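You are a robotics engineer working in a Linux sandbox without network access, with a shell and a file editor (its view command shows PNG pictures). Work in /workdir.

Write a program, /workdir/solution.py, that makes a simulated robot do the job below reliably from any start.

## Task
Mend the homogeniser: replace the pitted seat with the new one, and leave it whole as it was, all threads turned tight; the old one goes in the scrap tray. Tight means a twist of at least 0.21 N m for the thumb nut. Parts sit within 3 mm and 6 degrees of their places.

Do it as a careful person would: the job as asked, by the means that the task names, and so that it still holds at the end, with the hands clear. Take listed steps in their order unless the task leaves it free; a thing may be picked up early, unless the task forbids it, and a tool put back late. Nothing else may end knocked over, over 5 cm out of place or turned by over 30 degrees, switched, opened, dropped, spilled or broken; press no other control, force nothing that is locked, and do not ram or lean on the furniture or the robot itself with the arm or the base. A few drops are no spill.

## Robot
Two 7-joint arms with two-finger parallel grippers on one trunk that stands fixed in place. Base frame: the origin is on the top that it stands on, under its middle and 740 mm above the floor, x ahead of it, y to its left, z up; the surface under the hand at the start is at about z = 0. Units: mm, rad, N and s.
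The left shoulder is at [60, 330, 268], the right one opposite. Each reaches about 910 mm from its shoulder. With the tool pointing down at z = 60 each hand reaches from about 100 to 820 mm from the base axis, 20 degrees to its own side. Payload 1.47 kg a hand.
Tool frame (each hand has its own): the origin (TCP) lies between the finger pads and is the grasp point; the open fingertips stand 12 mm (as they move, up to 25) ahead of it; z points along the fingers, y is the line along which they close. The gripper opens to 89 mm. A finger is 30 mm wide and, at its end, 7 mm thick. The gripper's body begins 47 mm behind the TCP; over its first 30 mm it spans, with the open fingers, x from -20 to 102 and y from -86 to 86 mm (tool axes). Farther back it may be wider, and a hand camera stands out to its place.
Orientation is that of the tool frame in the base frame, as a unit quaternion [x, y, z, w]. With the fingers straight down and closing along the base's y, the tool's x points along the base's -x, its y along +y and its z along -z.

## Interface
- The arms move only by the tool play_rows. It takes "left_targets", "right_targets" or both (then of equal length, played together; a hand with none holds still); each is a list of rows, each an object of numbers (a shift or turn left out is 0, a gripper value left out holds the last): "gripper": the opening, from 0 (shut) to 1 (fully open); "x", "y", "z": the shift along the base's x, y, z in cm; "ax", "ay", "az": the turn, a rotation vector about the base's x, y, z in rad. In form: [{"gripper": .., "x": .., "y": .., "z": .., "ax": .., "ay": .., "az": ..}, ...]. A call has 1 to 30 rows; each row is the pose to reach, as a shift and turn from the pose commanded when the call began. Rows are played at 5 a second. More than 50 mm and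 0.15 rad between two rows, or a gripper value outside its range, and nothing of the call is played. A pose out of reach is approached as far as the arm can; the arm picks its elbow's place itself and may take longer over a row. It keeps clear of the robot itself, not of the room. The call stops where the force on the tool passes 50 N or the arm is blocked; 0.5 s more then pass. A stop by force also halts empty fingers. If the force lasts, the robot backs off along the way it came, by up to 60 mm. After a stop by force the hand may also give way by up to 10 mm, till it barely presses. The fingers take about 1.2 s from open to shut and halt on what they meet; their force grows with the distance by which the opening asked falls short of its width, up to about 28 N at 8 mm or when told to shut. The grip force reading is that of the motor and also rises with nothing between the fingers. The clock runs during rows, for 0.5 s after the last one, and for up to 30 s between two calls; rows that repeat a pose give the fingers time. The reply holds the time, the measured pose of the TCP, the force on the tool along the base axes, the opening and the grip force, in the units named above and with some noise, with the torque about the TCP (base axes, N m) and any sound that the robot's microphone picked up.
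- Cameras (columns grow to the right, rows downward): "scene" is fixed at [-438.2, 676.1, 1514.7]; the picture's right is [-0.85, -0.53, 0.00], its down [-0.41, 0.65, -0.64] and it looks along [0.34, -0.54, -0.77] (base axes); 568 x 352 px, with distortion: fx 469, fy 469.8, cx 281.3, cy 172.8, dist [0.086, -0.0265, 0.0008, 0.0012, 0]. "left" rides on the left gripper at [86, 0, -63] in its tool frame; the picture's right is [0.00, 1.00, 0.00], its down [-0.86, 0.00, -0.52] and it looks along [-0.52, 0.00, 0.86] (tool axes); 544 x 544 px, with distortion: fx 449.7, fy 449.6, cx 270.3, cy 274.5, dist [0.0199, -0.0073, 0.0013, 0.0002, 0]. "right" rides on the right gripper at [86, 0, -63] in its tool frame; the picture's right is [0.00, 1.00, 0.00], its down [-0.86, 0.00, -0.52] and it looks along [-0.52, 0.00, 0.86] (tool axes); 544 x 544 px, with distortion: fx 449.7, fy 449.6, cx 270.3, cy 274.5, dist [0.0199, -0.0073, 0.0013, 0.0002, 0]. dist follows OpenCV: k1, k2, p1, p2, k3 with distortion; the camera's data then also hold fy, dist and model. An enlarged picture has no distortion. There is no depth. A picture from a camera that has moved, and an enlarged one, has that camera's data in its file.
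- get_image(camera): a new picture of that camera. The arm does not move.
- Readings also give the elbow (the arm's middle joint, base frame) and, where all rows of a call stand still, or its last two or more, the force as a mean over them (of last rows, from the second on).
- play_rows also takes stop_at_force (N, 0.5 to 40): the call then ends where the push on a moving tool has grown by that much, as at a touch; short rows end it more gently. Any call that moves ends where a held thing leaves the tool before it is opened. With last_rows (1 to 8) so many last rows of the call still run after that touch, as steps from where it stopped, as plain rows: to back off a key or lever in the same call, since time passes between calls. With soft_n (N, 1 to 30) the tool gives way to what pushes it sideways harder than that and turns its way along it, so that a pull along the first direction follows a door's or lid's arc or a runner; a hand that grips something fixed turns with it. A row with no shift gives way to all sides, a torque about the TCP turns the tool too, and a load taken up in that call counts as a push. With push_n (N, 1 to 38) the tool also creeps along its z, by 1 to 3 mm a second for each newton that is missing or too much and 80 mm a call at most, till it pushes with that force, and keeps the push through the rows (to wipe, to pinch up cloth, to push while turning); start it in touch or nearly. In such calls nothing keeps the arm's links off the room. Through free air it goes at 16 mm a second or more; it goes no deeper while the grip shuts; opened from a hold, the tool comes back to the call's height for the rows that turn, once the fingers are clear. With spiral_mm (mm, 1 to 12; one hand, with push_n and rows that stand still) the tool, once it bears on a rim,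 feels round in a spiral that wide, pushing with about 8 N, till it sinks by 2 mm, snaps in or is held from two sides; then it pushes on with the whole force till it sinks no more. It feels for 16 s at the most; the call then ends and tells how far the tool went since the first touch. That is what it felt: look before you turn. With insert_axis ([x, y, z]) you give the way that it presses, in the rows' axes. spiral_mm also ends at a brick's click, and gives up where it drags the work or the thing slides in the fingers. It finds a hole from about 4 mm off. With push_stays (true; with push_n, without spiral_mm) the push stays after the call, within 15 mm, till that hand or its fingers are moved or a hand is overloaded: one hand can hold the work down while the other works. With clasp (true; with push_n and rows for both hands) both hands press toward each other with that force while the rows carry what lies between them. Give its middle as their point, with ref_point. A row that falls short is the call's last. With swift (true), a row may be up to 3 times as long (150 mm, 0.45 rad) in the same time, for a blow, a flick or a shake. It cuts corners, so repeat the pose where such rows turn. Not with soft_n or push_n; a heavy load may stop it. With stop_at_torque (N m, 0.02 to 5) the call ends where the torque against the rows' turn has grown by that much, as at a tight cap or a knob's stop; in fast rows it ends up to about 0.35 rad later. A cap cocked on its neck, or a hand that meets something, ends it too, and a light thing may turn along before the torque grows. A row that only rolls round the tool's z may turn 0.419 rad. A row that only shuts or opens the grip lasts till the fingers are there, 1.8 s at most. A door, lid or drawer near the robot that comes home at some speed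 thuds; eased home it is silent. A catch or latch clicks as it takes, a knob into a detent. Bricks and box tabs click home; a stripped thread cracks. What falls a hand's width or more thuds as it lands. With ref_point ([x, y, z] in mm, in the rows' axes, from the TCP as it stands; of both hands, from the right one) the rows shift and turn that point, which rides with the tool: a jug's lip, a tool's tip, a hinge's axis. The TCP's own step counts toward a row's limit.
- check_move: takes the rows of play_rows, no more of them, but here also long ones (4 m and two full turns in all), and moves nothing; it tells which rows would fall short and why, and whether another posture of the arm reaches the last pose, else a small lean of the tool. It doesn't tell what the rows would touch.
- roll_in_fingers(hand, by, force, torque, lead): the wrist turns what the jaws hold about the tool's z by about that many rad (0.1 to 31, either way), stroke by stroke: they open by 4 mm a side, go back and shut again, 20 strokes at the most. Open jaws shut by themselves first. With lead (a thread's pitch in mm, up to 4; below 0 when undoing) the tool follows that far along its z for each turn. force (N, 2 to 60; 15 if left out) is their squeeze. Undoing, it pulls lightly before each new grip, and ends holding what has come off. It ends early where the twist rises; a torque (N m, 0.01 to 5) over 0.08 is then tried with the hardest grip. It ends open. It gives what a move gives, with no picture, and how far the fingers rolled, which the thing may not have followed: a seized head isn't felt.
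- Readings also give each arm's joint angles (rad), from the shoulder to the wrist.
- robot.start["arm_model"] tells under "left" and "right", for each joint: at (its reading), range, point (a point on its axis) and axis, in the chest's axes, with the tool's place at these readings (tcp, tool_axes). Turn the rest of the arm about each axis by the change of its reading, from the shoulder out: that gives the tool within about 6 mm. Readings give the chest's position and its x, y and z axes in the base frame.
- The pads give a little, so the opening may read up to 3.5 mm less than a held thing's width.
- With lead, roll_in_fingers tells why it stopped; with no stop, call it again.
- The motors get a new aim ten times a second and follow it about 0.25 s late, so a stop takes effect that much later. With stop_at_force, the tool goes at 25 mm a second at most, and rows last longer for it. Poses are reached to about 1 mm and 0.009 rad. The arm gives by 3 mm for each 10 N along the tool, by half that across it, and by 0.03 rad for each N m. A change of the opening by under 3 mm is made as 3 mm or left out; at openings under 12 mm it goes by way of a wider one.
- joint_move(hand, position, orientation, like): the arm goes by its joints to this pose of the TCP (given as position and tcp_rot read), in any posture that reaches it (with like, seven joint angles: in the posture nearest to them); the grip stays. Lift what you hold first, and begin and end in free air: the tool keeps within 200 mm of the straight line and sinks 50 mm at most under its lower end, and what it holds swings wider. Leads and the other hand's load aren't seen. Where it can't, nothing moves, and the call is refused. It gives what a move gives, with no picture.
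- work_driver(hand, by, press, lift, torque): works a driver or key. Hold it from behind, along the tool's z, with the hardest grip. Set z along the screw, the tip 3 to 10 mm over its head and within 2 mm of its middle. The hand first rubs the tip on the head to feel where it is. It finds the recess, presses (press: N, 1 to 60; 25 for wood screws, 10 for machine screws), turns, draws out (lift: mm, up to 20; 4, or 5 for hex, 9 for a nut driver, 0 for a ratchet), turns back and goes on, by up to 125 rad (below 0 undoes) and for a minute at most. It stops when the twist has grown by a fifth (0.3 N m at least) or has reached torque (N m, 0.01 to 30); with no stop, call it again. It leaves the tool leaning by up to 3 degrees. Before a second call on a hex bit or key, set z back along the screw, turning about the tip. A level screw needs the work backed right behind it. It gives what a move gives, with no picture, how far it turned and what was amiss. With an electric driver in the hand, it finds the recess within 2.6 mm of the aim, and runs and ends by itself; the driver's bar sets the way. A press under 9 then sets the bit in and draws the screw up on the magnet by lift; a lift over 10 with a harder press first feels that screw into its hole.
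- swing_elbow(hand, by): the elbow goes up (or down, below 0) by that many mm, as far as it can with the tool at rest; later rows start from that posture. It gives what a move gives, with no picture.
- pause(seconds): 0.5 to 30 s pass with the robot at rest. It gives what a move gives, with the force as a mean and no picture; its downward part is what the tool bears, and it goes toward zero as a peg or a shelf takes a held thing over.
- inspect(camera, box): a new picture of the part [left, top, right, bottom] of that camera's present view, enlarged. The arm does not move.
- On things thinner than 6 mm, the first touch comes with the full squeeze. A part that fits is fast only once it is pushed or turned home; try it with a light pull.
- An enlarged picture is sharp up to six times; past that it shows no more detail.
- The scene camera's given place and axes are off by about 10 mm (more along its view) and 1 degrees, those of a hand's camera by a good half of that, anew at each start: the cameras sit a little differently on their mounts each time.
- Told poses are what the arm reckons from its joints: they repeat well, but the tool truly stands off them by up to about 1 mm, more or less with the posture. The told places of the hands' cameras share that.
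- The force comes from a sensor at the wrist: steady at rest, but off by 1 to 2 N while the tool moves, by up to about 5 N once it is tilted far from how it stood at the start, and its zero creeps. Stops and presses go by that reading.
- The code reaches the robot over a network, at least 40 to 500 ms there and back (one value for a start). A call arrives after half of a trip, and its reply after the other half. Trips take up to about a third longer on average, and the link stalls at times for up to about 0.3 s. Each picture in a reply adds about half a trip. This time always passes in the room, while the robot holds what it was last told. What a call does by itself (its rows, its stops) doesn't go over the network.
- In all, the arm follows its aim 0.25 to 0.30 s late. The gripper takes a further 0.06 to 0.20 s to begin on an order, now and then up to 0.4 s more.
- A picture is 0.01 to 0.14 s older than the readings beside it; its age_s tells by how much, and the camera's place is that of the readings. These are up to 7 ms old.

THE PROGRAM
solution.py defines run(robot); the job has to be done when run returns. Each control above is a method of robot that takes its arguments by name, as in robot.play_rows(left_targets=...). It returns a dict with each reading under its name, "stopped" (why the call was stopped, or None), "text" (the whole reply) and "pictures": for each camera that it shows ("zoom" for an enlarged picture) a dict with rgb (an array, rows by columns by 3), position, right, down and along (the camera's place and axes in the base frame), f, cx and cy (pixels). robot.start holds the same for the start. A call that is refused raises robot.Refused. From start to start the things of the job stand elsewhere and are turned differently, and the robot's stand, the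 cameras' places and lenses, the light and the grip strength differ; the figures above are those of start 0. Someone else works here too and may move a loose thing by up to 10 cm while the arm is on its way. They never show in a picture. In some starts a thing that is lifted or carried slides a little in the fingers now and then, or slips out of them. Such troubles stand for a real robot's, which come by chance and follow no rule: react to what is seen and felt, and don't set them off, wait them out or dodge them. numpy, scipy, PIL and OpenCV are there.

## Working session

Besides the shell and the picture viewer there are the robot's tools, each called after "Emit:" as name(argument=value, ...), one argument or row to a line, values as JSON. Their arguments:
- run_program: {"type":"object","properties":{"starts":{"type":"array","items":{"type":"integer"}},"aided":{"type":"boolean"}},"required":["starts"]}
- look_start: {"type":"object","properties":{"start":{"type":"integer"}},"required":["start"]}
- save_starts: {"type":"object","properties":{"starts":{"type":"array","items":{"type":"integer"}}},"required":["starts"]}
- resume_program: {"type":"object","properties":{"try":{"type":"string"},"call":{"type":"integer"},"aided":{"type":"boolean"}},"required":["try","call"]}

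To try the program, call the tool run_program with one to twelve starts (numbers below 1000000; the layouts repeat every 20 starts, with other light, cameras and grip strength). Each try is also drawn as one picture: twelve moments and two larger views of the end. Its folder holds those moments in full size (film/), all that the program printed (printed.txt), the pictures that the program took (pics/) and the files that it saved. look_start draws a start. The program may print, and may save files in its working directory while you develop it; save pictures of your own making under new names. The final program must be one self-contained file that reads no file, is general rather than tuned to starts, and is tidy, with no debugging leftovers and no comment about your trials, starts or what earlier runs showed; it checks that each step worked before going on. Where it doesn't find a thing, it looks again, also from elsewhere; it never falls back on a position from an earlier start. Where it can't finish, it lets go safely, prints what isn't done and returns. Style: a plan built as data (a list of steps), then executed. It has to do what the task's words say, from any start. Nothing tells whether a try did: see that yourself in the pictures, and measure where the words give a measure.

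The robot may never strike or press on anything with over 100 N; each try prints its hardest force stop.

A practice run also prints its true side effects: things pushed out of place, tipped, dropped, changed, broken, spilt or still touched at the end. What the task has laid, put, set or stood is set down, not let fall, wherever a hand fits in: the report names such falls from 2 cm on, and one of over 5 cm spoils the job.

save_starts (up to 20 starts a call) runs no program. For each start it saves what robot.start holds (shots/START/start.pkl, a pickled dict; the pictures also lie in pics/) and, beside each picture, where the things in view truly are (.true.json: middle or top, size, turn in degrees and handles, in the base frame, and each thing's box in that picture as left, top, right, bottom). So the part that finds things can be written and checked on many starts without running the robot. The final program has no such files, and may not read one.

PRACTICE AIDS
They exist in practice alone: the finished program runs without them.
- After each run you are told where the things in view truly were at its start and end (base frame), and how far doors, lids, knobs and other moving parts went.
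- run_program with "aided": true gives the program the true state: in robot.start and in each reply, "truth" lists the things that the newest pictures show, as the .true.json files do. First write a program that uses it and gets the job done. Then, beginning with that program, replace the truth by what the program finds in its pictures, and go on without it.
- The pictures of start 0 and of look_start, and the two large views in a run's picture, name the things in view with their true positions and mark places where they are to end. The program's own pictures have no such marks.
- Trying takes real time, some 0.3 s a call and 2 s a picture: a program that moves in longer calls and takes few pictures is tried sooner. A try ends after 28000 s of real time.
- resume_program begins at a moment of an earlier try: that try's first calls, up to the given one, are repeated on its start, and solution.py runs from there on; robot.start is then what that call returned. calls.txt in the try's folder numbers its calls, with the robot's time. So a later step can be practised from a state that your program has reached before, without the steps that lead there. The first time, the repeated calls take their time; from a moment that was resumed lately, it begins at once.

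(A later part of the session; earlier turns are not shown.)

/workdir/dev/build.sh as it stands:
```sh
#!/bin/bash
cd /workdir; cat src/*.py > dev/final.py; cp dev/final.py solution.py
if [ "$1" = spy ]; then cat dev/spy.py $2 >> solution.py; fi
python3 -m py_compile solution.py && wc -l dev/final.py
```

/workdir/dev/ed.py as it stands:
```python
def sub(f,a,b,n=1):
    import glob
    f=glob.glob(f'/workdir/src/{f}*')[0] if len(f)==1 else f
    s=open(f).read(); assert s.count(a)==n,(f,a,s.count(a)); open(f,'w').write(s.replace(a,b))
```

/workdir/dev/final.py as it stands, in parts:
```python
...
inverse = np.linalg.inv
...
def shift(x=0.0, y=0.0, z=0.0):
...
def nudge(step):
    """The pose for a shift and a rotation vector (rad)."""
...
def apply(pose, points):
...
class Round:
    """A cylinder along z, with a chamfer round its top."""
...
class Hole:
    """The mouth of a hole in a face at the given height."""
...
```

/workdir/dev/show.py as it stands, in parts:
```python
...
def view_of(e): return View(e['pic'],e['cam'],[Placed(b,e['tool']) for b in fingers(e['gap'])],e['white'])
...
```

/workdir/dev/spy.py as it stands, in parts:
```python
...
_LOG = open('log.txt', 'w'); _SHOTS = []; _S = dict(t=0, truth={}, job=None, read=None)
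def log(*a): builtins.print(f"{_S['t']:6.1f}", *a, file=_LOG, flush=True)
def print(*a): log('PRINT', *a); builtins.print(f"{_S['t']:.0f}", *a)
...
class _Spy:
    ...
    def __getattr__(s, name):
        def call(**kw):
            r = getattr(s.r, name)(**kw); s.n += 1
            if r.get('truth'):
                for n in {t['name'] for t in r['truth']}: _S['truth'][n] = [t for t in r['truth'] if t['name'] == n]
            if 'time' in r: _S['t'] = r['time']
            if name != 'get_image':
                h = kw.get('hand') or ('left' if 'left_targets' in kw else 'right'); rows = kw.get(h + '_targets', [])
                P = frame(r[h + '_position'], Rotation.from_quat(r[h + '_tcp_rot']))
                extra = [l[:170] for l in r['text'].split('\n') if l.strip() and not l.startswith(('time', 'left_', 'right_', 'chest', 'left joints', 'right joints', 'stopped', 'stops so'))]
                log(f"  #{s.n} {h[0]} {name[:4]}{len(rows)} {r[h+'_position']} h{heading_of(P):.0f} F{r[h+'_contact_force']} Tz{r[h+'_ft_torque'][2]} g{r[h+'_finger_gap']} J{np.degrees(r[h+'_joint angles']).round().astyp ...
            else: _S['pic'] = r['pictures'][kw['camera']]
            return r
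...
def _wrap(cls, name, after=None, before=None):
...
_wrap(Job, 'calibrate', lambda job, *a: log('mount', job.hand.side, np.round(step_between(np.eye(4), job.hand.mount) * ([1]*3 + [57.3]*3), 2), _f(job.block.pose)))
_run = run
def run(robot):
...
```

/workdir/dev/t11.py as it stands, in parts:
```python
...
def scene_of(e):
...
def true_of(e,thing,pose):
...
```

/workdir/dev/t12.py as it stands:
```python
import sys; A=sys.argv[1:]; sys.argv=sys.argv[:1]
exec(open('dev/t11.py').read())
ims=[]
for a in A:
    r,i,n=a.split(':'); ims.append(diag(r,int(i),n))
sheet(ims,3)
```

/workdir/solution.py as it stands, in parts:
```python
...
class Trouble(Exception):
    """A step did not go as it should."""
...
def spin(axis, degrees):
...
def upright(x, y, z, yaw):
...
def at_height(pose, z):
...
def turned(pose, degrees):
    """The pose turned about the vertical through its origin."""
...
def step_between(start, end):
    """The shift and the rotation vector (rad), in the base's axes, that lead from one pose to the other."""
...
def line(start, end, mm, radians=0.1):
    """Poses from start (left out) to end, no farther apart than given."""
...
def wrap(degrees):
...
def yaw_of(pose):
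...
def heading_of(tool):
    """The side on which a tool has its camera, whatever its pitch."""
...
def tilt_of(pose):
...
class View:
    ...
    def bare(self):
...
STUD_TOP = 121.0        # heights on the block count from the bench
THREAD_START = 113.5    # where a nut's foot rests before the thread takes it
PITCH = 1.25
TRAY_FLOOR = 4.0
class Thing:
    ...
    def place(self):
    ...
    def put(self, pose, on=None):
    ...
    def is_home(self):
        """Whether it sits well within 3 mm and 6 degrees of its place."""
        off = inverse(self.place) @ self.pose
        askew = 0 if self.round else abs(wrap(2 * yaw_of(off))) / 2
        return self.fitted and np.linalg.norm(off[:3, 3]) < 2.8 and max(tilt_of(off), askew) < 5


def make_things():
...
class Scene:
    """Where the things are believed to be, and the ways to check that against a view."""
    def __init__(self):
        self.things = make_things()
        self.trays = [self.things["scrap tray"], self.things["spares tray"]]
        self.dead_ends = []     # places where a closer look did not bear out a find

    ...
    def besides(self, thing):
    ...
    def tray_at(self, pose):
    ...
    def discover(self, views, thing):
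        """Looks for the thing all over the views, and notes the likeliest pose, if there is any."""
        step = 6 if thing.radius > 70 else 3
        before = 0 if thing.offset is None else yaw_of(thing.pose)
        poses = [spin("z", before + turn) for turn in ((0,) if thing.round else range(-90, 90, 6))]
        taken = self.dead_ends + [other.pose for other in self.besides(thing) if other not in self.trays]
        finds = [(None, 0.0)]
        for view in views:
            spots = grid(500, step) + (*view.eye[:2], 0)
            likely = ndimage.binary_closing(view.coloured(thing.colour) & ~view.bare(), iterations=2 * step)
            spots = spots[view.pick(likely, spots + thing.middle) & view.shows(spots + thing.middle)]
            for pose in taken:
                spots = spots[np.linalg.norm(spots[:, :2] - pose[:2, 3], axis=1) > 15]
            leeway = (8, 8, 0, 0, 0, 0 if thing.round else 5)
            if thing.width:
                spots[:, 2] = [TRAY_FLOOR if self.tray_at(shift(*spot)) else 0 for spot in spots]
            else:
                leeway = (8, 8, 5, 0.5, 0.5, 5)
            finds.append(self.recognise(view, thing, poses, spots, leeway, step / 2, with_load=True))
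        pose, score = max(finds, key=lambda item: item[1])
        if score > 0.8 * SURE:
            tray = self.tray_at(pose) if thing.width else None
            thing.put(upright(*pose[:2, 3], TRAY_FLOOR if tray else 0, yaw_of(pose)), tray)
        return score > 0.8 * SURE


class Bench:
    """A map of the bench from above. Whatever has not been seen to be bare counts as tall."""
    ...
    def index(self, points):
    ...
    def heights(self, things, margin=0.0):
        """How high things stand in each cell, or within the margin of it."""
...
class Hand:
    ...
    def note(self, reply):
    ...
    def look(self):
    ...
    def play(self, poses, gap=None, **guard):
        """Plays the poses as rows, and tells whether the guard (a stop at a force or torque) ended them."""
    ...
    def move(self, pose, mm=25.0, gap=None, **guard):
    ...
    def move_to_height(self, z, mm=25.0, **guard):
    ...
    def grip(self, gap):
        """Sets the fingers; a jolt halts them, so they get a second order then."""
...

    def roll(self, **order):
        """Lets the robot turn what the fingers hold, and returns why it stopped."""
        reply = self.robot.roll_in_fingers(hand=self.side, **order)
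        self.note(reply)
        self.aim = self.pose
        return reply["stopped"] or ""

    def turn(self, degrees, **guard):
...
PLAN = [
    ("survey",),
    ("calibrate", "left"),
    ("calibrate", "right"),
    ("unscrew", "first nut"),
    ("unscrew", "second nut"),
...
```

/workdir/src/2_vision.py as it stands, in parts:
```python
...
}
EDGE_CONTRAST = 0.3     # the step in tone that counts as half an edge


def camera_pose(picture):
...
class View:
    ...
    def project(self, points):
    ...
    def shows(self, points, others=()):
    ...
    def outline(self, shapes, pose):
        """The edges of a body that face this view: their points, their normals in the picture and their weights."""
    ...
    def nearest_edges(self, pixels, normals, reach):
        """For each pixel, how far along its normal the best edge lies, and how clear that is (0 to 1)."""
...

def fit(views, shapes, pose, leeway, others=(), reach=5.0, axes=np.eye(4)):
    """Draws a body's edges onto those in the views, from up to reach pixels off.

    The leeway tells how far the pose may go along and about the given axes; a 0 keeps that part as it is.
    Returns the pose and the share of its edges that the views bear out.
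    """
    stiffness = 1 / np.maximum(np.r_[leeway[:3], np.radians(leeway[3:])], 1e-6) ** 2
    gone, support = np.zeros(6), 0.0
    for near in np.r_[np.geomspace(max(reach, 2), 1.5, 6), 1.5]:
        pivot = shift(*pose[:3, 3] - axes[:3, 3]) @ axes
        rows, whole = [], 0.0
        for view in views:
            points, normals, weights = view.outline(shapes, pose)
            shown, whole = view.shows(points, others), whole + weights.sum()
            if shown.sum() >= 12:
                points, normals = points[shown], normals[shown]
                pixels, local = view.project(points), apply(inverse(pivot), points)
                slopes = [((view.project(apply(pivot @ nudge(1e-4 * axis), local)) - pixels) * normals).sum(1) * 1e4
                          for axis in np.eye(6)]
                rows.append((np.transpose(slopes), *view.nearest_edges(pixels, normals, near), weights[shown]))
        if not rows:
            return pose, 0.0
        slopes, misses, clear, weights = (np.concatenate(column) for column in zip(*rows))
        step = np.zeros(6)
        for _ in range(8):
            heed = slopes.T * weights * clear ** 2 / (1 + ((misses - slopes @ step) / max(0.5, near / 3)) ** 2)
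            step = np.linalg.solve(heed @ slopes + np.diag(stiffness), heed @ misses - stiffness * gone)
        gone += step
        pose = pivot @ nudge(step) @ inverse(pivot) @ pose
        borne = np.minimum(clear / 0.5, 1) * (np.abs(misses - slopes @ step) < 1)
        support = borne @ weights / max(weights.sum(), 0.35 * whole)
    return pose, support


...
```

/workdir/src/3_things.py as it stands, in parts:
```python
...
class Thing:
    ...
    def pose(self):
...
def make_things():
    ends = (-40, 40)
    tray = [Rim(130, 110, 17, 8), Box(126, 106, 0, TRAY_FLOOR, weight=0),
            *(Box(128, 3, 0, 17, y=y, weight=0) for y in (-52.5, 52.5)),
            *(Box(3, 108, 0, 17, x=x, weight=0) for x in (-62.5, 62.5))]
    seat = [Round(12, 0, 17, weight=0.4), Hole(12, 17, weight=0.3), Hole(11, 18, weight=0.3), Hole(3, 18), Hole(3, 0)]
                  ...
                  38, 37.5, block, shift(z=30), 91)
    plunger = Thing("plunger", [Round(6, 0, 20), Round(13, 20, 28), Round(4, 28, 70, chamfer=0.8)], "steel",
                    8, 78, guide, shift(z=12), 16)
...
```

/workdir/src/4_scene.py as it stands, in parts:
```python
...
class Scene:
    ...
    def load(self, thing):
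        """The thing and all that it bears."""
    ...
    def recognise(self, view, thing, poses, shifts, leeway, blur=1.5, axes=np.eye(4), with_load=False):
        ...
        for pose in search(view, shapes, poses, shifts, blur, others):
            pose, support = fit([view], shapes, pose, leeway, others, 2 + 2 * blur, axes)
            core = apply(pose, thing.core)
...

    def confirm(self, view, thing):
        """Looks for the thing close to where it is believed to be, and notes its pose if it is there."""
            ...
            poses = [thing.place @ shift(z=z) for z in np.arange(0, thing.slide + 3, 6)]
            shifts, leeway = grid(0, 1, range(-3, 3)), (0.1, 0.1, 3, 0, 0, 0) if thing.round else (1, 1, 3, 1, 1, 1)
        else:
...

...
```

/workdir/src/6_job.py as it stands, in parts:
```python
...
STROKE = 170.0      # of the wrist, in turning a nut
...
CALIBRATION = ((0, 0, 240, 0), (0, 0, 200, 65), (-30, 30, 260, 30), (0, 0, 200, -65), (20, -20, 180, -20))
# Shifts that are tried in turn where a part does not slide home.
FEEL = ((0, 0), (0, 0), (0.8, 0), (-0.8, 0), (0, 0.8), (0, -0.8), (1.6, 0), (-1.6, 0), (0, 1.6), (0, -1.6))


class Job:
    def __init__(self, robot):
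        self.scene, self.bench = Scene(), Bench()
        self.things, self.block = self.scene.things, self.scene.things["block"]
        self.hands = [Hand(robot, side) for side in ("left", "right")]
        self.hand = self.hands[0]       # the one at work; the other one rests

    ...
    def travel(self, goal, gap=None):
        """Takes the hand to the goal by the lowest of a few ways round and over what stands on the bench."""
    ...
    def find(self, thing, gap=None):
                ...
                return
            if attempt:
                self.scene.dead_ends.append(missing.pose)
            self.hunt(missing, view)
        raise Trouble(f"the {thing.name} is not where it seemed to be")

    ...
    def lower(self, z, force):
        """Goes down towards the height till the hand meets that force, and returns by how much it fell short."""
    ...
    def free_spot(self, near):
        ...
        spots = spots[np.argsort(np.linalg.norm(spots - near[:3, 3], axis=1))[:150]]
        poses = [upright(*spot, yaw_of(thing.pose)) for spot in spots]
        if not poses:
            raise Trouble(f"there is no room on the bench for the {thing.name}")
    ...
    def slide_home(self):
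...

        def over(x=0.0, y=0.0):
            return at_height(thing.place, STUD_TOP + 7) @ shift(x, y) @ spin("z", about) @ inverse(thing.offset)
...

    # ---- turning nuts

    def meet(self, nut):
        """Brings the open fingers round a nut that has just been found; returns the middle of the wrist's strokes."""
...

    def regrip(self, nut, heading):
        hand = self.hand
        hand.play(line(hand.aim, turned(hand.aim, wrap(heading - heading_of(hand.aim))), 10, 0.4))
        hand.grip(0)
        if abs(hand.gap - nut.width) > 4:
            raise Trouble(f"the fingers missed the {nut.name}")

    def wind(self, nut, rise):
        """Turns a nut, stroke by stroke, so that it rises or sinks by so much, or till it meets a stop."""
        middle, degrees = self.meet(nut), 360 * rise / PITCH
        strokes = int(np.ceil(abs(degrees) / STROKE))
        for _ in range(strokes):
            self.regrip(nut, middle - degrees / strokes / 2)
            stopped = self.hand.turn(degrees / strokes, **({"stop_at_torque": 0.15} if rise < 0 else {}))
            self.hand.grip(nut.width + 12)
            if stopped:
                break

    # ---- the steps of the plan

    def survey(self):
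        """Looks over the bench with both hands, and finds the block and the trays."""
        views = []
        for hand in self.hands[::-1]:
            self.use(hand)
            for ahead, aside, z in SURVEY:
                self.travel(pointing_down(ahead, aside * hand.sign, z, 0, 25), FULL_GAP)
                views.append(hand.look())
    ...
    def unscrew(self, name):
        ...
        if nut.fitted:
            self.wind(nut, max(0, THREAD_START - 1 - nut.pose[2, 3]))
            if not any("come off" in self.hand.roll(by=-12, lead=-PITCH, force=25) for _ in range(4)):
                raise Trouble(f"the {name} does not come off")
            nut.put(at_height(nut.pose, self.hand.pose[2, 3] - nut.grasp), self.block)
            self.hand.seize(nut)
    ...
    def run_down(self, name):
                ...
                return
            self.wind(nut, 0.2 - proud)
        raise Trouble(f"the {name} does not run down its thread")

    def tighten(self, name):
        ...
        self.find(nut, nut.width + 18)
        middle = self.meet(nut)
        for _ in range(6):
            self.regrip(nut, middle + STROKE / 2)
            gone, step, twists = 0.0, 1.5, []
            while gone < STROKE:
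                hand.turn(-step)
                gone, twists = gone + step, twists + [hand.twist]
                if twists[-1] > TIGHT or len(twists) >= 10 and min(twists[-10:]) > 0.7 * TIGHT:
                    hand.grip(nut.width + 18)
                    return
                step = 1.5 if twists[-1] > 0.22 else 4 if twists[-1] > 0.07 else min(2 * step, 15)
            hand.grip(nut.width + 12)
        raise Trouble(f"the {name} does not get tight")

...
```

View /workdir/pics/a.png

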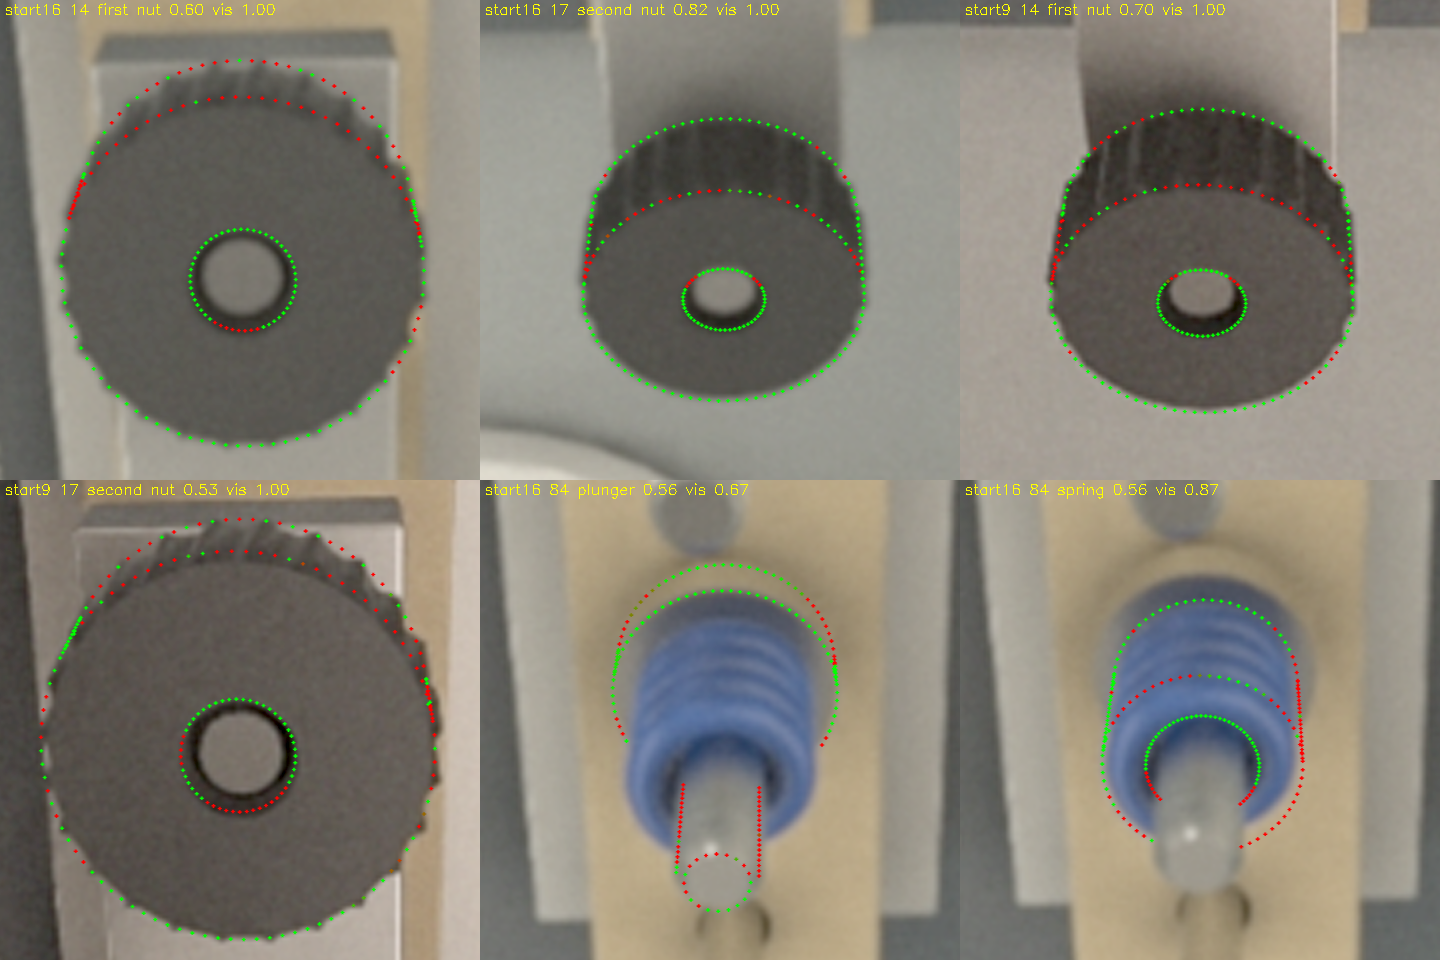

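```bash
cd /workdir && python3 - <<'E'
exec(open('dev/ed.py').read())
sub('2','''    gone, support = np.zeros(6), 0.0
    for near in np.r_[np.geomspace(max(reach, 2), 1.5, 6), 1.5]:
        pivot = shift(*pose[:3, 3] - axes[:3, 3]) @ axes
        rows, whole = [], 0.0
        for view in views:
            points, normals, weights = view.outline(shapes, pose)
            shown, whole = view.shows(points, others), whole + weights.sum()
            if shown.sum() >= 12:
                points, normals = points[shown], normals[shown]
                pixels, local = view.project(points), apply(inverse(pivot), points)
                slopes = [((view.project(apply(pivot @ nudge(1e-4 * axis), local)) - pixels) * normals).sum(1) * 1e4
                          for axis in np.eye(6)]
                rows.append((np.transpose(slopes), *view.nearest_edges(pixels, normals, near), weights[shown]))
        if not rows:
            return pose, 0.0
        slopes, misses, clear, weights = (np.concatenate(column) for column in zip(*rows))
        step = np.zeros(6)
''','''    slack = max(1.0, MODEL_ERROR * view.focal[0] / np.linalg.norm(pose[:3, 3] - view.eye))
    gone, support = np.zeros(6), 0.0
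    for near in np.r_[np.geomspace(reach, 1.5 * slack, 6), 1.5 * slack]:
        points, normals, weights = view.outline(shapes, pose)
        shown, whole = view.shows(points, others), weights.sum()
        if shown.sum() < 12:
            return pose, 0.0
        points, normals, weights = points[shown], normals[shown], weights[shown]
        pivot = shift(*pose[:3, 3] - axes[:3, 3]) @ axes
        pixels, local = view.project(points), apply(inverse(pivot), points)
        slopes = np.transpose([((view.project(apply(pivot @ nudge(1e-4 * axis), local)) - pixels) * normals).sum(1)
                               for axis in np.eye(6)]) * 1e4
        misses, clear = view.nearest_edges(pixels, normals, near)
        step = np.zeros(6)
''')
sub('2','(np.abs(misses - slopes @ step) < 1)','(np.abs(misses - slopes @ step) < slack)')
sub('2','def fit(views, shapes','def fit(view, shapes')
sub('2','onto those in the views, from','onto those in the view, from')
sub('2','that the views bear out','that the view bears out')
sub('2','''half an edge
''','''half an edge
MODEL_ERROR = 0.5       # by which a true edge may stand off its model
''')
sub('4','fit([view], shapes','fit(view, shapes')
sub('3','Round(4, 28, 70, chamfer=0.8)','Round(4.3, 28, 70, chamfer=1.3)')
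sub('4','(0.1, 0.1, 3, 0, 0, 0) if thing.round','(0.15, 0.15, 3, 0, 0, 0) if thing.round')
E
time python3 dev/t11.py bias 'runs/014_*'
```

```text
block       loose   86 score [0.72 0.78 0.81] err [-1.01  0.01 -0.53] sd [0.82 1.02 0.03]
guide       fitted  15 score [0.78 0.88 0.9 ] err [-0.55  0.97 -0.92] sd [0.66 0.69 0.43]
guide       held    9 score [0.89 0.89 0.91] err [-0.78  0.52 -0.69] sd [0.32 0.9  0.31]
guide       loose   4 score [0.67 0.68 0.76] err [-0.4   0.15  0.  ] sd [0.16 1.21 0.  ]
new seat    fitted  1 score [0.83 0.83 0.83] err [-2.18 -0.15 -2.19] sd [0. 0. 0.]
new seat    held    42 score [0.76 0.77 0.79] err [-2.97 -0.44 -1.24] sd [0.39 0.29 0.37]
new seat    loose   13 score [0.6  0.61 0.72] err [ 0.66 -0.16 -0.13] sd [0.71 0.29 0.21]
nut         fitted  8 score [0.73 0.74 0.8 ] err [-0.66  0.05  0.13] sd [0.96 0.77 0.53]
nut         held    9 score [0.84 0.87 0.9 ] err [-1.19  0.58 -0.55] sd [1.04 0.47 0.49]
nut         loose   7 score [0.76 0.77 0.84] err [-0.12  0.36 -0.5 ] sd [0.82 0.44 0.  ]
pitted seat fitted  3 score [0.6  0.62 0.7 ] err [ 0.08  0.12 -0.41] sd [0.26 1.16 0.32]
pitted seat held    3 score [0.93 0.94 0.94] err [-1.06 -0.45 -0.75] sd [0.48 0.47 0.38]
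pitted seat loose   3 score [0.75 0.76 0.83] err [-0.01 -0.08  0.  ] sd [0.06 0.57 0.  ]
plunger     fitted  8 score [0.57 0.58 0.62] err [-0.32  1.06  0.43] sd [0.13 0.16 0.26]
scrap tray  loose   11 score [0.78 0.78 0.82] err [ 0.24  0.45 -0.5 ] sd [0.83 0.89 0.  ]
spares tray loose   10 score [0.65 0.76 1.  ] err [ 0.79  0.03 -0.5 ] sd [0.28 0.62 0.  ]
spring      fitted  2 score [0.58 0.58 0.59] err [-0.58  1.11 -0.12] sd [0.01 0.01 0.05]
spring      held    1 score [0.71 0.71 0.71] err [0.75 1.29 1.75] sd [0. 0. 0.]
yoke        fitted  5 score [0.81 0.83 0.87] err [-1.33  0.05 -1.2 ] sd [1.   0.71 0.1 ]
yoke        held    4 score [0.9  0.91 0.94] err [-1.08  0.01 -0.55] sd [0.8  1.   0.45]
yoke        loose   3 score [0.69 0.72 0.82] err [-0.03  0.13 -0.  ] sd [0.21 1.35 0.  ]
real	0m53.340s
user	0m53.329s
sys	0m0.154s
```

```bash
cd /workdir && grep -h -B3 "see .* seat" runs/014_start16/log.txt | grep "look\|seat" | cut -c1-60 | tr -s ' ' | tr '\n' '|' | cut -c1-500; grep -n "see new seat" runs/014_start16/log.txt | tail -3;  python3 dev/t12.py "014_start16:31:new seat" "014_start16:28:pitted seat" "014_start16:30:new seat" "014_start16:74:new seat" "014_start16:27:pitted seat" "014_start16:40:new seat"
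```

```text
 461.0 look 27| 461.0 see pitted seat 0.56 (235.3,-141.9,23.6 y60.5 t0.| 484.8 look 28| 484.8 see pitted seat 0.98 (389.2,-603.3,31.4 y-36.9 t0| 492.4 look 29| 492.4 see pitted seat 0.75 (394.6,-608.0,4.0 y-36.9 t0.| 502.6 look 30| 502.6 see new seat 0.56 (344.9,163.1,4.0 y-88.2 t0.0) e| 515.6 look 31| 515.6 see new seat 0.87 (236.3,-138.7,125.7 y-119.5 t0.| 517.0 look 32| 517.0 see new seat 0.91 (235.4,-140.7,128.5 y-118.9 t0.| 518.5 look 33| 518.5 see new seat 0.90 (235.4,-139.3,126.9 y-118.9 
489: 731.9     see new seat 0.87 (236.8,-139.0,128.6 y-118.7 t0.3) err [ 2.8  3.9 -2.4] true yaw -177.0 tilt 1 HELD
493: 733.2     see new seat 0.87 (236.1,-138.3,127.7 y-119.2 t0.2) err [ 3.1  3.7 -2.3] true yaw -178.0 tilt 1 HELD
501: 745.2     see new seat 0.81 (235.2,-140.2,22.9 y61.2 t0.0) err [ 1.2  1.9 -1.1] true yaw -177.0 tilt 0 
```

View /workdir/pics/a.png

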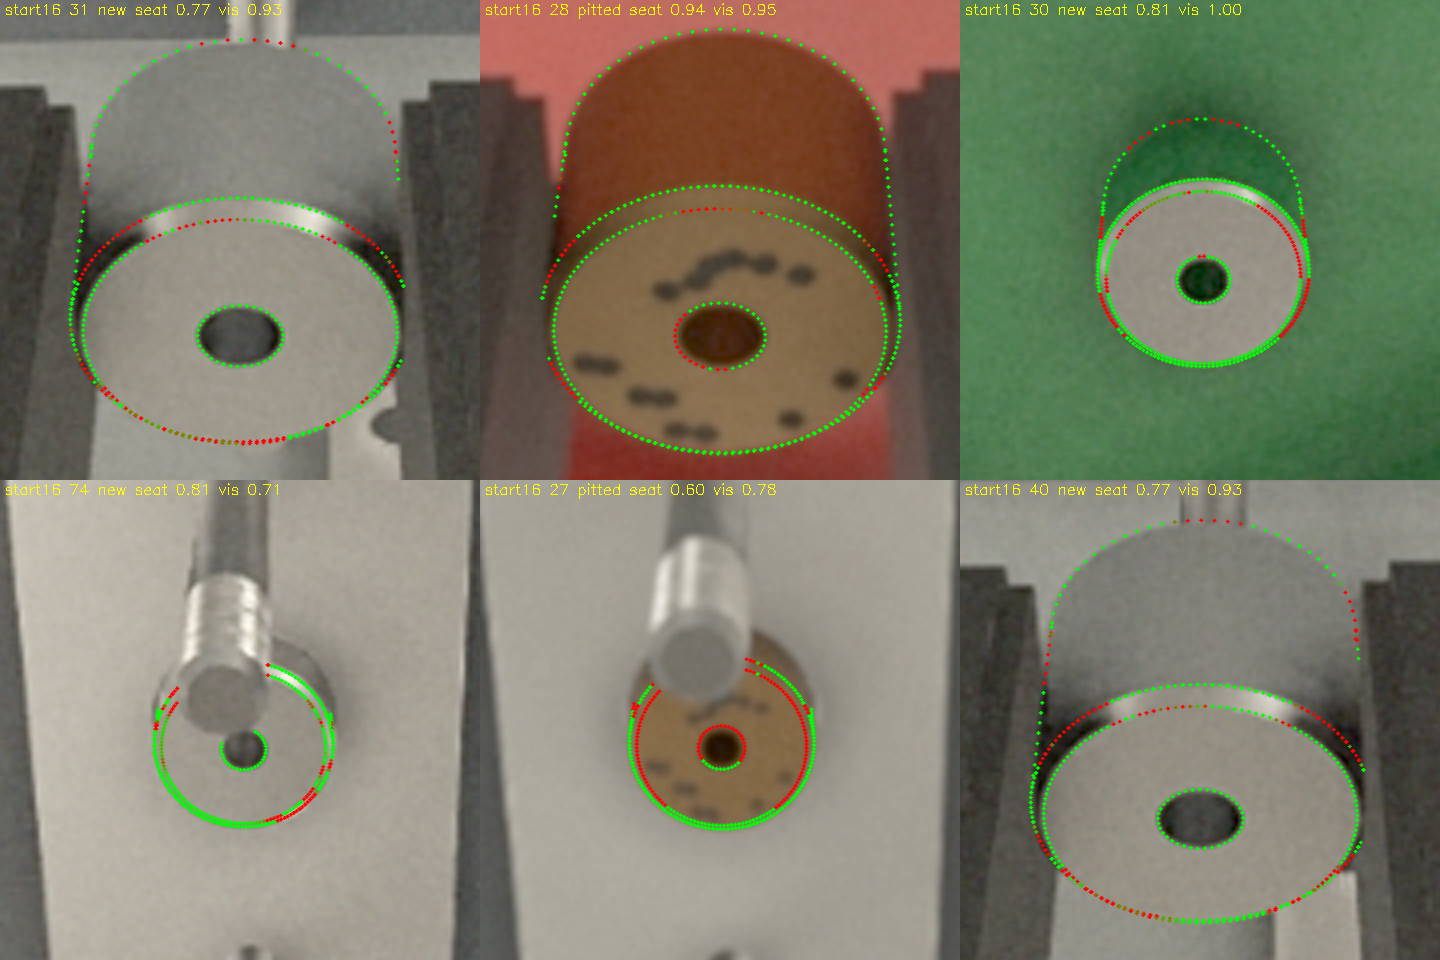

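```bash
cd /workdir && cat > dev/t13.py <<'E'
exec(open('dev/t11.py').read())
L=load('014_start16')
for c,h in ((1,3),(0.8,3),(0.6,3),(0.8,2.9)):
    out=[]
    for i,n in ((31,'new seat'),(35,'new seat'),(50,'new seat'),(28,'pitted seat'),(74,'new seat'),(27,'pitted seat')):
        e=L[i]; S=scene_of(e); v=view_of(e); th=S.things[n]
        th.shapes=[Round(12,0,18-c,weight=.4),Hole(12,18-c,weight=.3),Hole(12-c,18,weight=.3),Hole(h,18)]
        old=S.recognise; got=[]
        def rec(*a,**k): o=old(*a,**k); got.append(o); return o
        S.recognise=rec
        for k in range(3): S.confirm(v,th)
        p,s=got[-1]; err,t=true_of(e,th,p); out.append(f"{s:.2f} {np.round(err@e['tool'][:3,:3]*(1,1,-1),1)}")
    print(c,h,*out)
E
python3 dev/t13.py
```

```text
1 3 0.76 [-3.1 -0.2 -1.2] 0.78 [-2.9 -0.2 -1.4] 0.77 [-2.8 -0.4 -1.4] 0.94 [-1.  -0.2 -0.9] 0.81 [-2.4 -0.3 -2.7] 0.60 [-0.3  1.6 -1.3]
0.8 3 0.77 [-3.2 -0.2 -1.4] 0.79 [-2.1 -0.2 -0.9] 0.77 [-3.3 -0.4 -1.9] 0.93 [-1.6 -0.2 -1.7] 0.80 [-2.4 -0.3 -2.1] 0.64 [-0.3  1.6 -1.4]
0.6 3 0.67 [-3.7 -0.3 -1.9] 0.71 [-2.5 -0.2 -1.4] 0.68 [-3.8 -0.5 -2.4] 0.88 [-2.4 -0.2 -2.5] 0.82 [-2.4 -0.3 -2.2] 0.73 [-0.4  1.6 -1.8]
0.8 2.9 0.76 [-3.2 -0.2 -1.3] 0.77 [-1.7 -0.2 -0.5] 0.77 [-3.2 -0.4 -1.8] 0.93 [-1.6 -0.2 -1.6] 0.80 [-2.4 -0.3 -2.6] 0.69 [-0.3  1.6 -1.5]
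```

```bash
cd /workdir && python3 - <<'E'
exec(open('dev/ed.py').read())
# ---- things
sub('3','''        """Whether it sits well within 3 mm and 6 degrees of its place."""
        off = inverse(self.place) @ self.pose
        askew = 0 if self.round else abs(wrap(2 * yaw_of(off))) / 2
        return self.fitted and np.linalg.norm(off[:3, 3]) < 2.8 and max(tilt_of(off), askew) < 5
''','''        """Whether it sits within 3 mm and 6 degrees of its place; it cannot lie deeper than that."""
        off = inverse(self.place) @ self.pose
        askew = 0 if self.round else abs(wrap(2 * yaw_of(off))) / 2
        return self.fitted and np.linalg.norm((*off[:2, 3], max(off[2, 3], 0))) < 3 and max(tilt_of(off), askew) < 6
''')
# ---- scene
sub('4','''        self.things = make_things()
''','''        self.things, self.bench = make_things(), Bench()
''')
sub('4','''        """Looks for the thing all over the views, and notes the likeliest pose, if there is any."""
        step''','''        """Looks for the thing all over the views, and notes the likeliest pose, if there is any."""
        ground = self.bench.heights(self.besides(thing))
        step''')
sub('4','''            leeway = (8, 8, 0, 0, 0, 0 if thing.round else 5)
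            if thing.width:
                spots[:, 2] = [TRAY_FLOOR if self.tray_at(shift(*spot)) else 0 for spot in spots]
            else:
                leeway = (8, 8, 5, 0.5, 0.5, 5)
''','''            leeway = (8, 8, 0, 0, 0, 0 if thing.round else 5)
            if thing.base:
                spots[:, 2] = ground[tuple(self.bench.index(spots).T)]
                spots = spots[spots[:, 2] < STUD_TOP]
            else:
                leeway = (8, 8, 5, 0.5, 0.5, 5)
''')
sub('4','''            tray = self.tray_at(pose) if thing.width else None
            thing.put(upright(*pose[:2, 3], TRAY_FLOOR if tray else 0, yaw_of(pose)), tray)
''','''            if thing.base:
                thing.put(pose, self.tray_at(pose))
            else:
                thing.put(upright(*pose[:2, 3], 0, yaw_of(pose)))
''')
# ---- hand
sub('5','''    def roll(self, **order):
        """Lets the robot turn what the fingers hold, and returns why it stopped."""
        reply = self.robot.roll_in_fingers(hand=self.side, **order)
        self.note(reply)
        self.aim = self.pose
        return reply["stopped"] or ""
''','''    def feel(self):
        """Feels round for the hole that the held thing has just missed, and follows it in."""
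        self.note(self.robot.play_rows(**{f"{self.side}_targets": [{"z": 0.0}]}, push_n=8, spiral_mm=4))
        self.aim = self.pose
''')
# ---- job
sub('6','''# Shifts that are tried in turn where a part does not slide home.
FEEL = ((0, 0), (0, 0), (0.8, 0), (-0.8, 0), (0, 0.8), (0, -0.8), (1.6, 0), (-1.6, 0), (0, 1.6), (0, -1.6))
''','')
sub('6','''        self.scene, self.bench = Scene(), Bench()
        self.things, self.block = self.scene.things, self.scene.things["block"]
''','''        self.scene = Scene()
        self.bench, self.things, self.block = self.scene.bench, self.scene.things, self.scene.things["block"]
''')
s=open('src/6_job.py').read()
a=s.index("        def over(x=0.0"); b=s.index("    # ---- turning nuts")
s=s[:a]+'''        def over():
            return at_height(thing.place, STUD_TOP + 7) @ spin("z", about) @ inverse(thing.offset)

        self.travel(over())
        for _ in range(3):
            view = hand.look()
            if not (self.scene.confirm(view, self.block) and self.scene.confirm(view, thing)):
                raise Trouble(f"the {thing.name} and the block cannot be seen in line")
            hand.move(over(), 4)
            for _ in range(3):
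                self.lower(hand.pose[2, 3] - (thing.pose[2, 3] - rest) - 4, 6)
                if thing.pose[2, 3] < rest + 2.5:
                    return
                hand.feel()
            hand.move_to_height(over()[2, 3], 10)
        raise Trouble(f"the {thing.name} does not slide home")

'''+s[b:]
a=s.index("    def regrip("); b=s.index("    # ---- the steps of the plan")
s=s[:a]+'''    def regrip(self, nut, heading):
        hand = self.hand
        if hand.gap < nut.width + 6:
            hand.grip(nut.width + 12)
        hand.play(line(hand.aim, turned(hand.aim, wrap(heading - heading_of(hand.aim))), 10, 0.4))
        hand.grip(0)
        if abs(hand.gap - nut.width) > 4:
            raise Trouble(f"the fingers missed the {nut.name}")

    def wind(self, nut, middle, rise):
        """Turns a nut, stroke by stroke, so that it rises or sinks by so much, or till it meets a stop."""
        degrees = 360 * rise / PITCH
        strokes = int(np.ceil(abs(degrees) / STROKE))
        for _ in range(strokes):
            self.regrip(nut, middle - degrees / strokes / 2)
            if self.hand.turn(degrees / strokes, **({"stop_at_torque": 0.15} if rise < 0 else {})):
                return

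    def comes_off(self):
        """Tries by a light pull whether the nut in the fingers has left its thread."""
        hand, start = self.hand, self.hand.aim
        if hand.move(shift(z=5) @ start, 1, stop_at_force=4):
            hand.move(start)
            return False
        return True

'''+s[b:]
a=s.index("            self.wind(nut, max(0, THREAD_START - 1"); b=s.index("            nut.put(at_height(nut.pose")
s=s[:a]+'''            middle = self.meet(nut)
            self.wind(nut, middle, max(0.1, THREAD_START + 0.7 - nut.pose[2, 3]))
            for _ in range(8):
                if self.comes_off():
                    break
                self.wind(nut, middle, 0.4 * PITCH)
            else:
                raise Trouble(f"the {name} does not come off")
'''+s[b:]
open('src/6_job.py','w').write(s)
sub('6','''            self.wind(nut, 0.2 - proud)
''','''            self.wind(nut, self.meet(nut), 0.2 - proud)
            self.hand.grip(nut.width + 18)
''')
sub('6','''                step = 1.5 if twists[-1] > 0.22 else 4 if twists[-1] > 0.07 else min(2 * step, 15)
            hand.grip(nut.width + 12)
''','''                step = 1.5 if twists[-1] > 0.22 else 4 if twists[-1] > 0.07 else min(2 * step, 15)
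''')
sub('6','''        poses = [upright(*spot, yaw_of(thing.pose)) for spot in spots]
''','''        poses = [upright(*spot, yaw_of(thing.pose) + turn) for spot in spots
                 for turn in (range(0, 360, 60) if thing.round else (0,))]
''')
sub('6','''            if attempt:
                self.scene.dead_ends.append(missing.pose)
''','''            if attempt:
                self.scene.dead_ends.append(missing.pose)
''')
# ---- spy
sub('dev/spy.py','''            if name != 'get_image':''','''            if 'spiral_mm' in kw: log('SPIRAL', r['text'][:600].replace('\\n', ' | '))
            if name != 'get_image':''')
s=open('dev/spy.py').read()
s=s[:s.index("_run = run")]+'''_STATES = {}
def _state(job):
    name = lambda on: None if on is None else on.side if isinstance(on, Hand) else on.name
    return dict(things={t.name: (name(t.on), t.offset) for t in job.things.values()}, bare=np.packbits(job.bench.bare), hand=job.hand.side,
        hands={h.side: {k: getattr(h, k) for k in ('aim', 'camera', 'mount', 'white', 'pose', 'gap', 'wrist', 'twist')} for h in job.hands})
def _keep(job, *a, _n): _STATES[_S['spy'].n] = (( _n, *a), _state(job)); log('   state at call', _S['spy'].n)
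for _n in {s[0] for s in PLAN}: _wrap(Job, _n, before=lambda job, *a, _n=_n: _keep(job, *a, _n=_n))
def _played(hand, out, *a, **k):
    d = step_between(hand.aim, hand.pose); _LOG.write(f"        dev {np.round(d[:3], 1)} {np.round(np.degrees(d[3:]), 1)}\\n") if _DEV else 0
_DEV = True
_wrap(Hand, 'play', _played)
_RESUME = None
_run = run
def run(robot):
    spy = _S['spy'] = _Spy(robot)
    if _RESUME:
        import base64, zlib
        spy.n, step, st = pickle.loads(zlib.decompress(base64.b64decode(_RESUME)))
        PLAN[:] = PLAN[PLAN.index(step):]
        spy.start = dict(robot.start, pictures={s: dict(position=[0, 0, 0], right=[1, 0, 0], down=[0, 1, 0], along=[0, 0, 1]) for s in ('left', 'right')})
        def restore(job, *a):
            by = {**job.things, **{h.side: h for h in job.hands}, None: None}
            for n, (on, off) in st['things'].items(): job.things[n].on, job.things[n].offset = by[on], off
            for h in job.hands: vars(h).update(st['hands'][h.side])
            job.hand = by[st['hand']]; job.bench.bare = np.unpackbits(st['bare'])[:job.bench.bare.size].reshape(job.bench.bare.shape) > 0
        for s in ('left', 'right'):
            for k, v in (('position', [0, 0, 0]), ('tcp_rot', [0, 0, 0, 1]), ('finger_gap', 0), ('ft_torque', [0, 0, 0]), ('joint angles', [0] * 7)): spy.start.setdefault(f'{s}_{k}', v)
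        _wrap(Job, '__init__', restore)
    try: _run(spy)
    except Exception: print(traceback.format_exc()[-900:])
    finally: pickle.dump(_SHOTS, open('log.pkl', 'wb')); pickle.dump(_STATES, open('states.pkl', 'wb'))
'''
open('dev/spy.py','w').write(s)
open('dev/resume.py','w').write('''# resume.py RUN CALL : builds solution.py that goes on from that state
import sys,pickle,zlib,base64,os
os.system('/workdir/dev/build.sh spy '+' '.join(sys.argv[3:]))
n=int(sys.argv[2]); step,st=pickle.load(open(f'/workdir/runs/{sys.argv[1]}/states.pkl','rb'))[n]
open('/workdir/solution.py','a').write(f"\\n_RESUME = {base64.b64encode(zlib.compress(pickle.dumps((n,step,st))))!r}\\n"); print(step)
''')
E
dev/build.sh spy; head -5 runs/014_start16/calls.txt; sed -n 220,226p runs/014_start16/calls.txt | cut -c1-150
```

```text
1227 dev/final.py
1 6.7 s play_rows
2 8.3 s play_rows
3 15.1 s play_rows
4 19.1 s play_rows
5 19.2 s get_image
220 491.1 s play_rows
221 492.4 s play_rows
222 492.5 s get_image
223 496.7 s play_rows
224 502.6 s play_rows
225 502.7 s get_image
226 503.9 s play_rows
```

Emit:
run_program(
  starts=[16,17,9,14],
  aided=true,
)

```text
start 16: the program ran to its end; ended at 1004 s after 540 calls; force stops 0; side effects: none; picture: runs/015_start16/film.png
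truly, at the start (base frame, mm): homogeniser block middle [234.0, -141.0, 61.0], turned -119.0 degrees; new seat middle [344.0, 163.0, 13.0], turned -89.0 degrees; valve guide middle [234.0, -141.0, 44.0], turned -119.0 degrees; valve plunger middle [234.0, -141.0, 77.0], turned -119.0 degrees; valve spring middle [234.0, -141.0, 82.0], turned -119.0 degrees; yoke middle [235.0, -141.0, 100.0], turned -119.0 degrees; thumb nut middle [254.0, -106.0, 114.0], turned -119.0 degrees; thumb nut middle [215.0, -176.0, 114.0], turned -119.0 degrees; scrap top [391.0, -604.0, 4.0], turned -67.0 degrees; scrap tray middle [391.0, -604.0, 9.0], turned -67.0 degrees; leaflet middle [529.0, -238.0, 133.0], turned -81.0 degrees; spares tray middle [352.0, 163.0, 9.0], turned -89.0 degrees
truly, at the end (base frame, mm): homogeniser block middle [234.0, -141.0, 61.0], turned -119.0 degrees; new seat middle [234.0, -141.0, 33.0], turned -178.0 degrees; valve guide middle [235.0, -141.0, 44.0], turned -119.0 degrees; valve plunger middle [235.0, -141.0, 77.0], turned -118.0 degrees; valve spring middle [235.0, -141.0, 82.0], turned -119.0 degrees; yoke middle [235.0, -141.0, 100.0], turned -119.0 degrees; thumb nut middle [254.0, -106.0, 115.0], turned -149.0 degrees; thumb nut middle [215.0, -176.0, 114.0], turned -109.0 degrees; pitted seat middle [394.0, -608.0, 13.0], turned 143.0 degrees; scrap top [391.0, -605.0, 4.0], turned -67.0 degrees; scrap tray middle [391.0, -605.0, 9.0], turned -67.0 degrees
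1004 The homogeniser is mended.

start 17: the program ran to its end; ended at 552 s after 264 calls; force stops 0; side effects: none; picture: runs/015_start17/film.png
truly, at the start (base frame, mm): homogeniser block middle [124.0, -27.0, 61.0], turned -92.0 degrees; valve guide middle [124.0, -27.0, 44.0], turned -92.0 degrees; valve plunger middle [124.0, -27.0, 77.0], turned -92.0 degrees; valve spring middle [124.0, -27.0, 82.0], turned -92.0 degrees; yoke middle [124.0, -27.0, 100.0], turned -92.0 degrees; thumb nut middle [125.0, 13.0, 114.0], turned -92.0 degrees; thumb nut middle [123.0, -67.0, 114.0], turned -92.0 degrees; scrap top [343.0, -158.0, 4.0], turned -113.0 degrees; leaflet middle [537.0, 259.0, 133.0], turned -102.0 degrees; scrap tray middle [343.0, -158.0, 9.0], turned -113.0 degrees; wipes pack middle [585.0, -270.0, 38.0], turned -90.0 degrees
truly, at the end (base frame, mm): homogeniser block middle [124.0, -27.0, 61.0], turned -92.0 degrees; valve guide middle [124.0, -27.0, 44.0], turned -92.0 degrees; valve plunger middle [124.0, -27.0, 77.0], turned -92.0 degrees; valve spring middle [124.0, -27.0, 82.0], turned -92.0 degrees; yoke middle [124.0, -27.0, 100.0], turned -92.0 degrees; thumb nut middle [260.0, 20.0, 9.0], turned -76.0 degrees; thumb nut middle [240.0, -59.0, 9.0], turned -167.0 degrees; scrap top [343.0, -158.0, 4.0], turned -113.0 degrees; glove pack middle [585.0, 670.0, 38.0], turned -90.0 degrees; folded blue t-shirt middle [99.0, -662.0, 29.0], turned -89.0 degrees
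405 take off yoke: the right hand could not go on (out of reach)
406 free hand : the right hand could not go on (out of reach)
406 free hand : the right hand could not go on (out of reach)
407 free hand : the right hand could not go on (out of reach)
408 free hand : the right hand could not go on (out of reach)
409 free hand : the right hand could not go on (out of reach)
426 take off guide: the fingers met something on their way to the guide
455 take off guide: the guide is nowhere to be seen
486 take off guide: the guide is nowhere to be seen
516 take off guide: the guide is nowhere to be seen
547 take off guide: the guide is nowhere to be seen
552 Not done: take_off guide; scrap pitted seat; fit new seat; fit guide; fit plunger; fit spring; fit yoke; fit second nut; fit first nut; run_down first nut; run_down second nut; tighten second nut; tighten first nut; tighten second nut; inspect yoke first nut second nut

start 9: the program ran to its end; ended at 1163 s after 526 calls; force stops 0; side effects: none; picture: runs/015_start9/film.png
truly, at the start (base frame, mm): homogeniser block middle [256.0, -240.0, 61.0], turned -93.0 degrees; new seat middle [312.0, 273.0, 13.0], turned -90.0 degrees; valve guide middle [256.0, -240.0, 44.0], turned -93.0 degrees; valve plunger middle [256.0, -240.0, 77.0], turned -93.0 degrees; valve spring middle [256.0, -240.0, 82.0], turned -93.0 degrees; yoke middle [256.0, -240.0, 100.0], turned -92.0 degrees; thumb nut middle [254.0, -280.0, 114.0], turned -93.0 degrees; scrap top [283.0, -561.0, 4.0], turned -106.0 degrees; leaflet middle [503.0, -150.0, 133.0], turned -110.0 degrees; scrap tray middle [283.0, -561.0, 9.0], turned -106.0 degrees; wipes pack middle [585.0, -620.0, 38.0], turned -90.0 degrees; spares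 tray middle [320.0, 272.0, 9.0], turned -90.0 degrees
truly, at the end (base frame, mm): homogeniser block middle [256.0, -240.0, 61.0], turned -93.0 degrees; new seat middle [256.0, -240.0, 33.0], turned 177.0 degrees; valve guide middle [256.0, -240.0, 44.0], turned -93.0 degrees; valve plunger middle [256.0, -240.0, 77.0], turned -94.0 degrees; valve spring middle [256.0, -240.0, 82.0], turned -94.0 degrees; yoke middle [255.0, -240.0, 100.0], turned -94.0 degrees; thumb nut middle [258.0, -200.0, 114.0], turned 84.0 degrees; thumb nut middle [254.0, -280.0, 115.0], turned -99.0 degrees; pitted seat middle [282.0, -563.0, 13.0], turned 134.0 degrees; scrap top [283.0, -561.0, 4.0], turned -106.0 degrees; scrap tray middle [283.0, -561.0, 9.0], turned -106.0 degrees; wipes pack middle [585.0, -620.0, 38.0], turned -90.0 degrees
716 fit second nut: the right hand could not go on (out of reach)
1163 The homogeniser is mended.

start 14: the program ran to its end; ended at 1056 s after 551 calls; force stops 0; side effects: none; picture: runs/015_start14/film.png
truly, at the start (base frame, mm): homogeniser block middle [361.0, 216.0, 61.0], turned -65.0 degrees; new seat middle [333.0, 449.0, 13.0], turned -86.0 degrees; valve guide middle [361.0, 216.0, 44.0], turned -65.0 degrees; valve plunger middle [361.0, 216.0, 77.0], turned -65.0 degrees; valve spring middle [361.0, 216.0, 82.0], turned -65.0 degrees; yoke middle [361.0, 216.0, 100.0], turned -65.0 degrees; thumb nut middle [344.0, 252.0, 114.0], turned -65.0 degrees; thumb nut middle [378.0, 179.0, 114.0], turned -65.0 degrees; leaflet middle [581.0, -11.0, 133.0], turned -94.0 degrees; spares tray middle [341.0, 450.0, 9.0], turned -86.0 degrees
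truly, at the end (base frame, mm): homogeniser block middle [361.0, 216.0, 61.0], turned -65.0 degrees; valve guide middle [362.0, 215.0, 44.0], turned -66.0 degrees; valve plunger middle [361.0, 215.0, 77.0], turned -66.0 degrees; valve spring middle [361.0, 215.0, 82.0], turned -66.0 degrees; yoke middle [362.0, 215.0, 100.0], turned -65.0 degrees; thumb nut middle [344.0, 252.0, 114.0], turned 18.0 degrees; thumb nut middle [378.0, 179.0, 115.0], turned 139.0 degrees; pitted seat middle [314.0, -308.0, 13.0], turned -81.0 degrees; scrap top [313.0, -304.0, 4.0], turned -81.0 degrees; spares tray middle [341.0, 450.0, 9.0], turned -86.0 degrees
618 fit spring: the spring is nowhere to be seen
1056 The homogeniser is mended.
```

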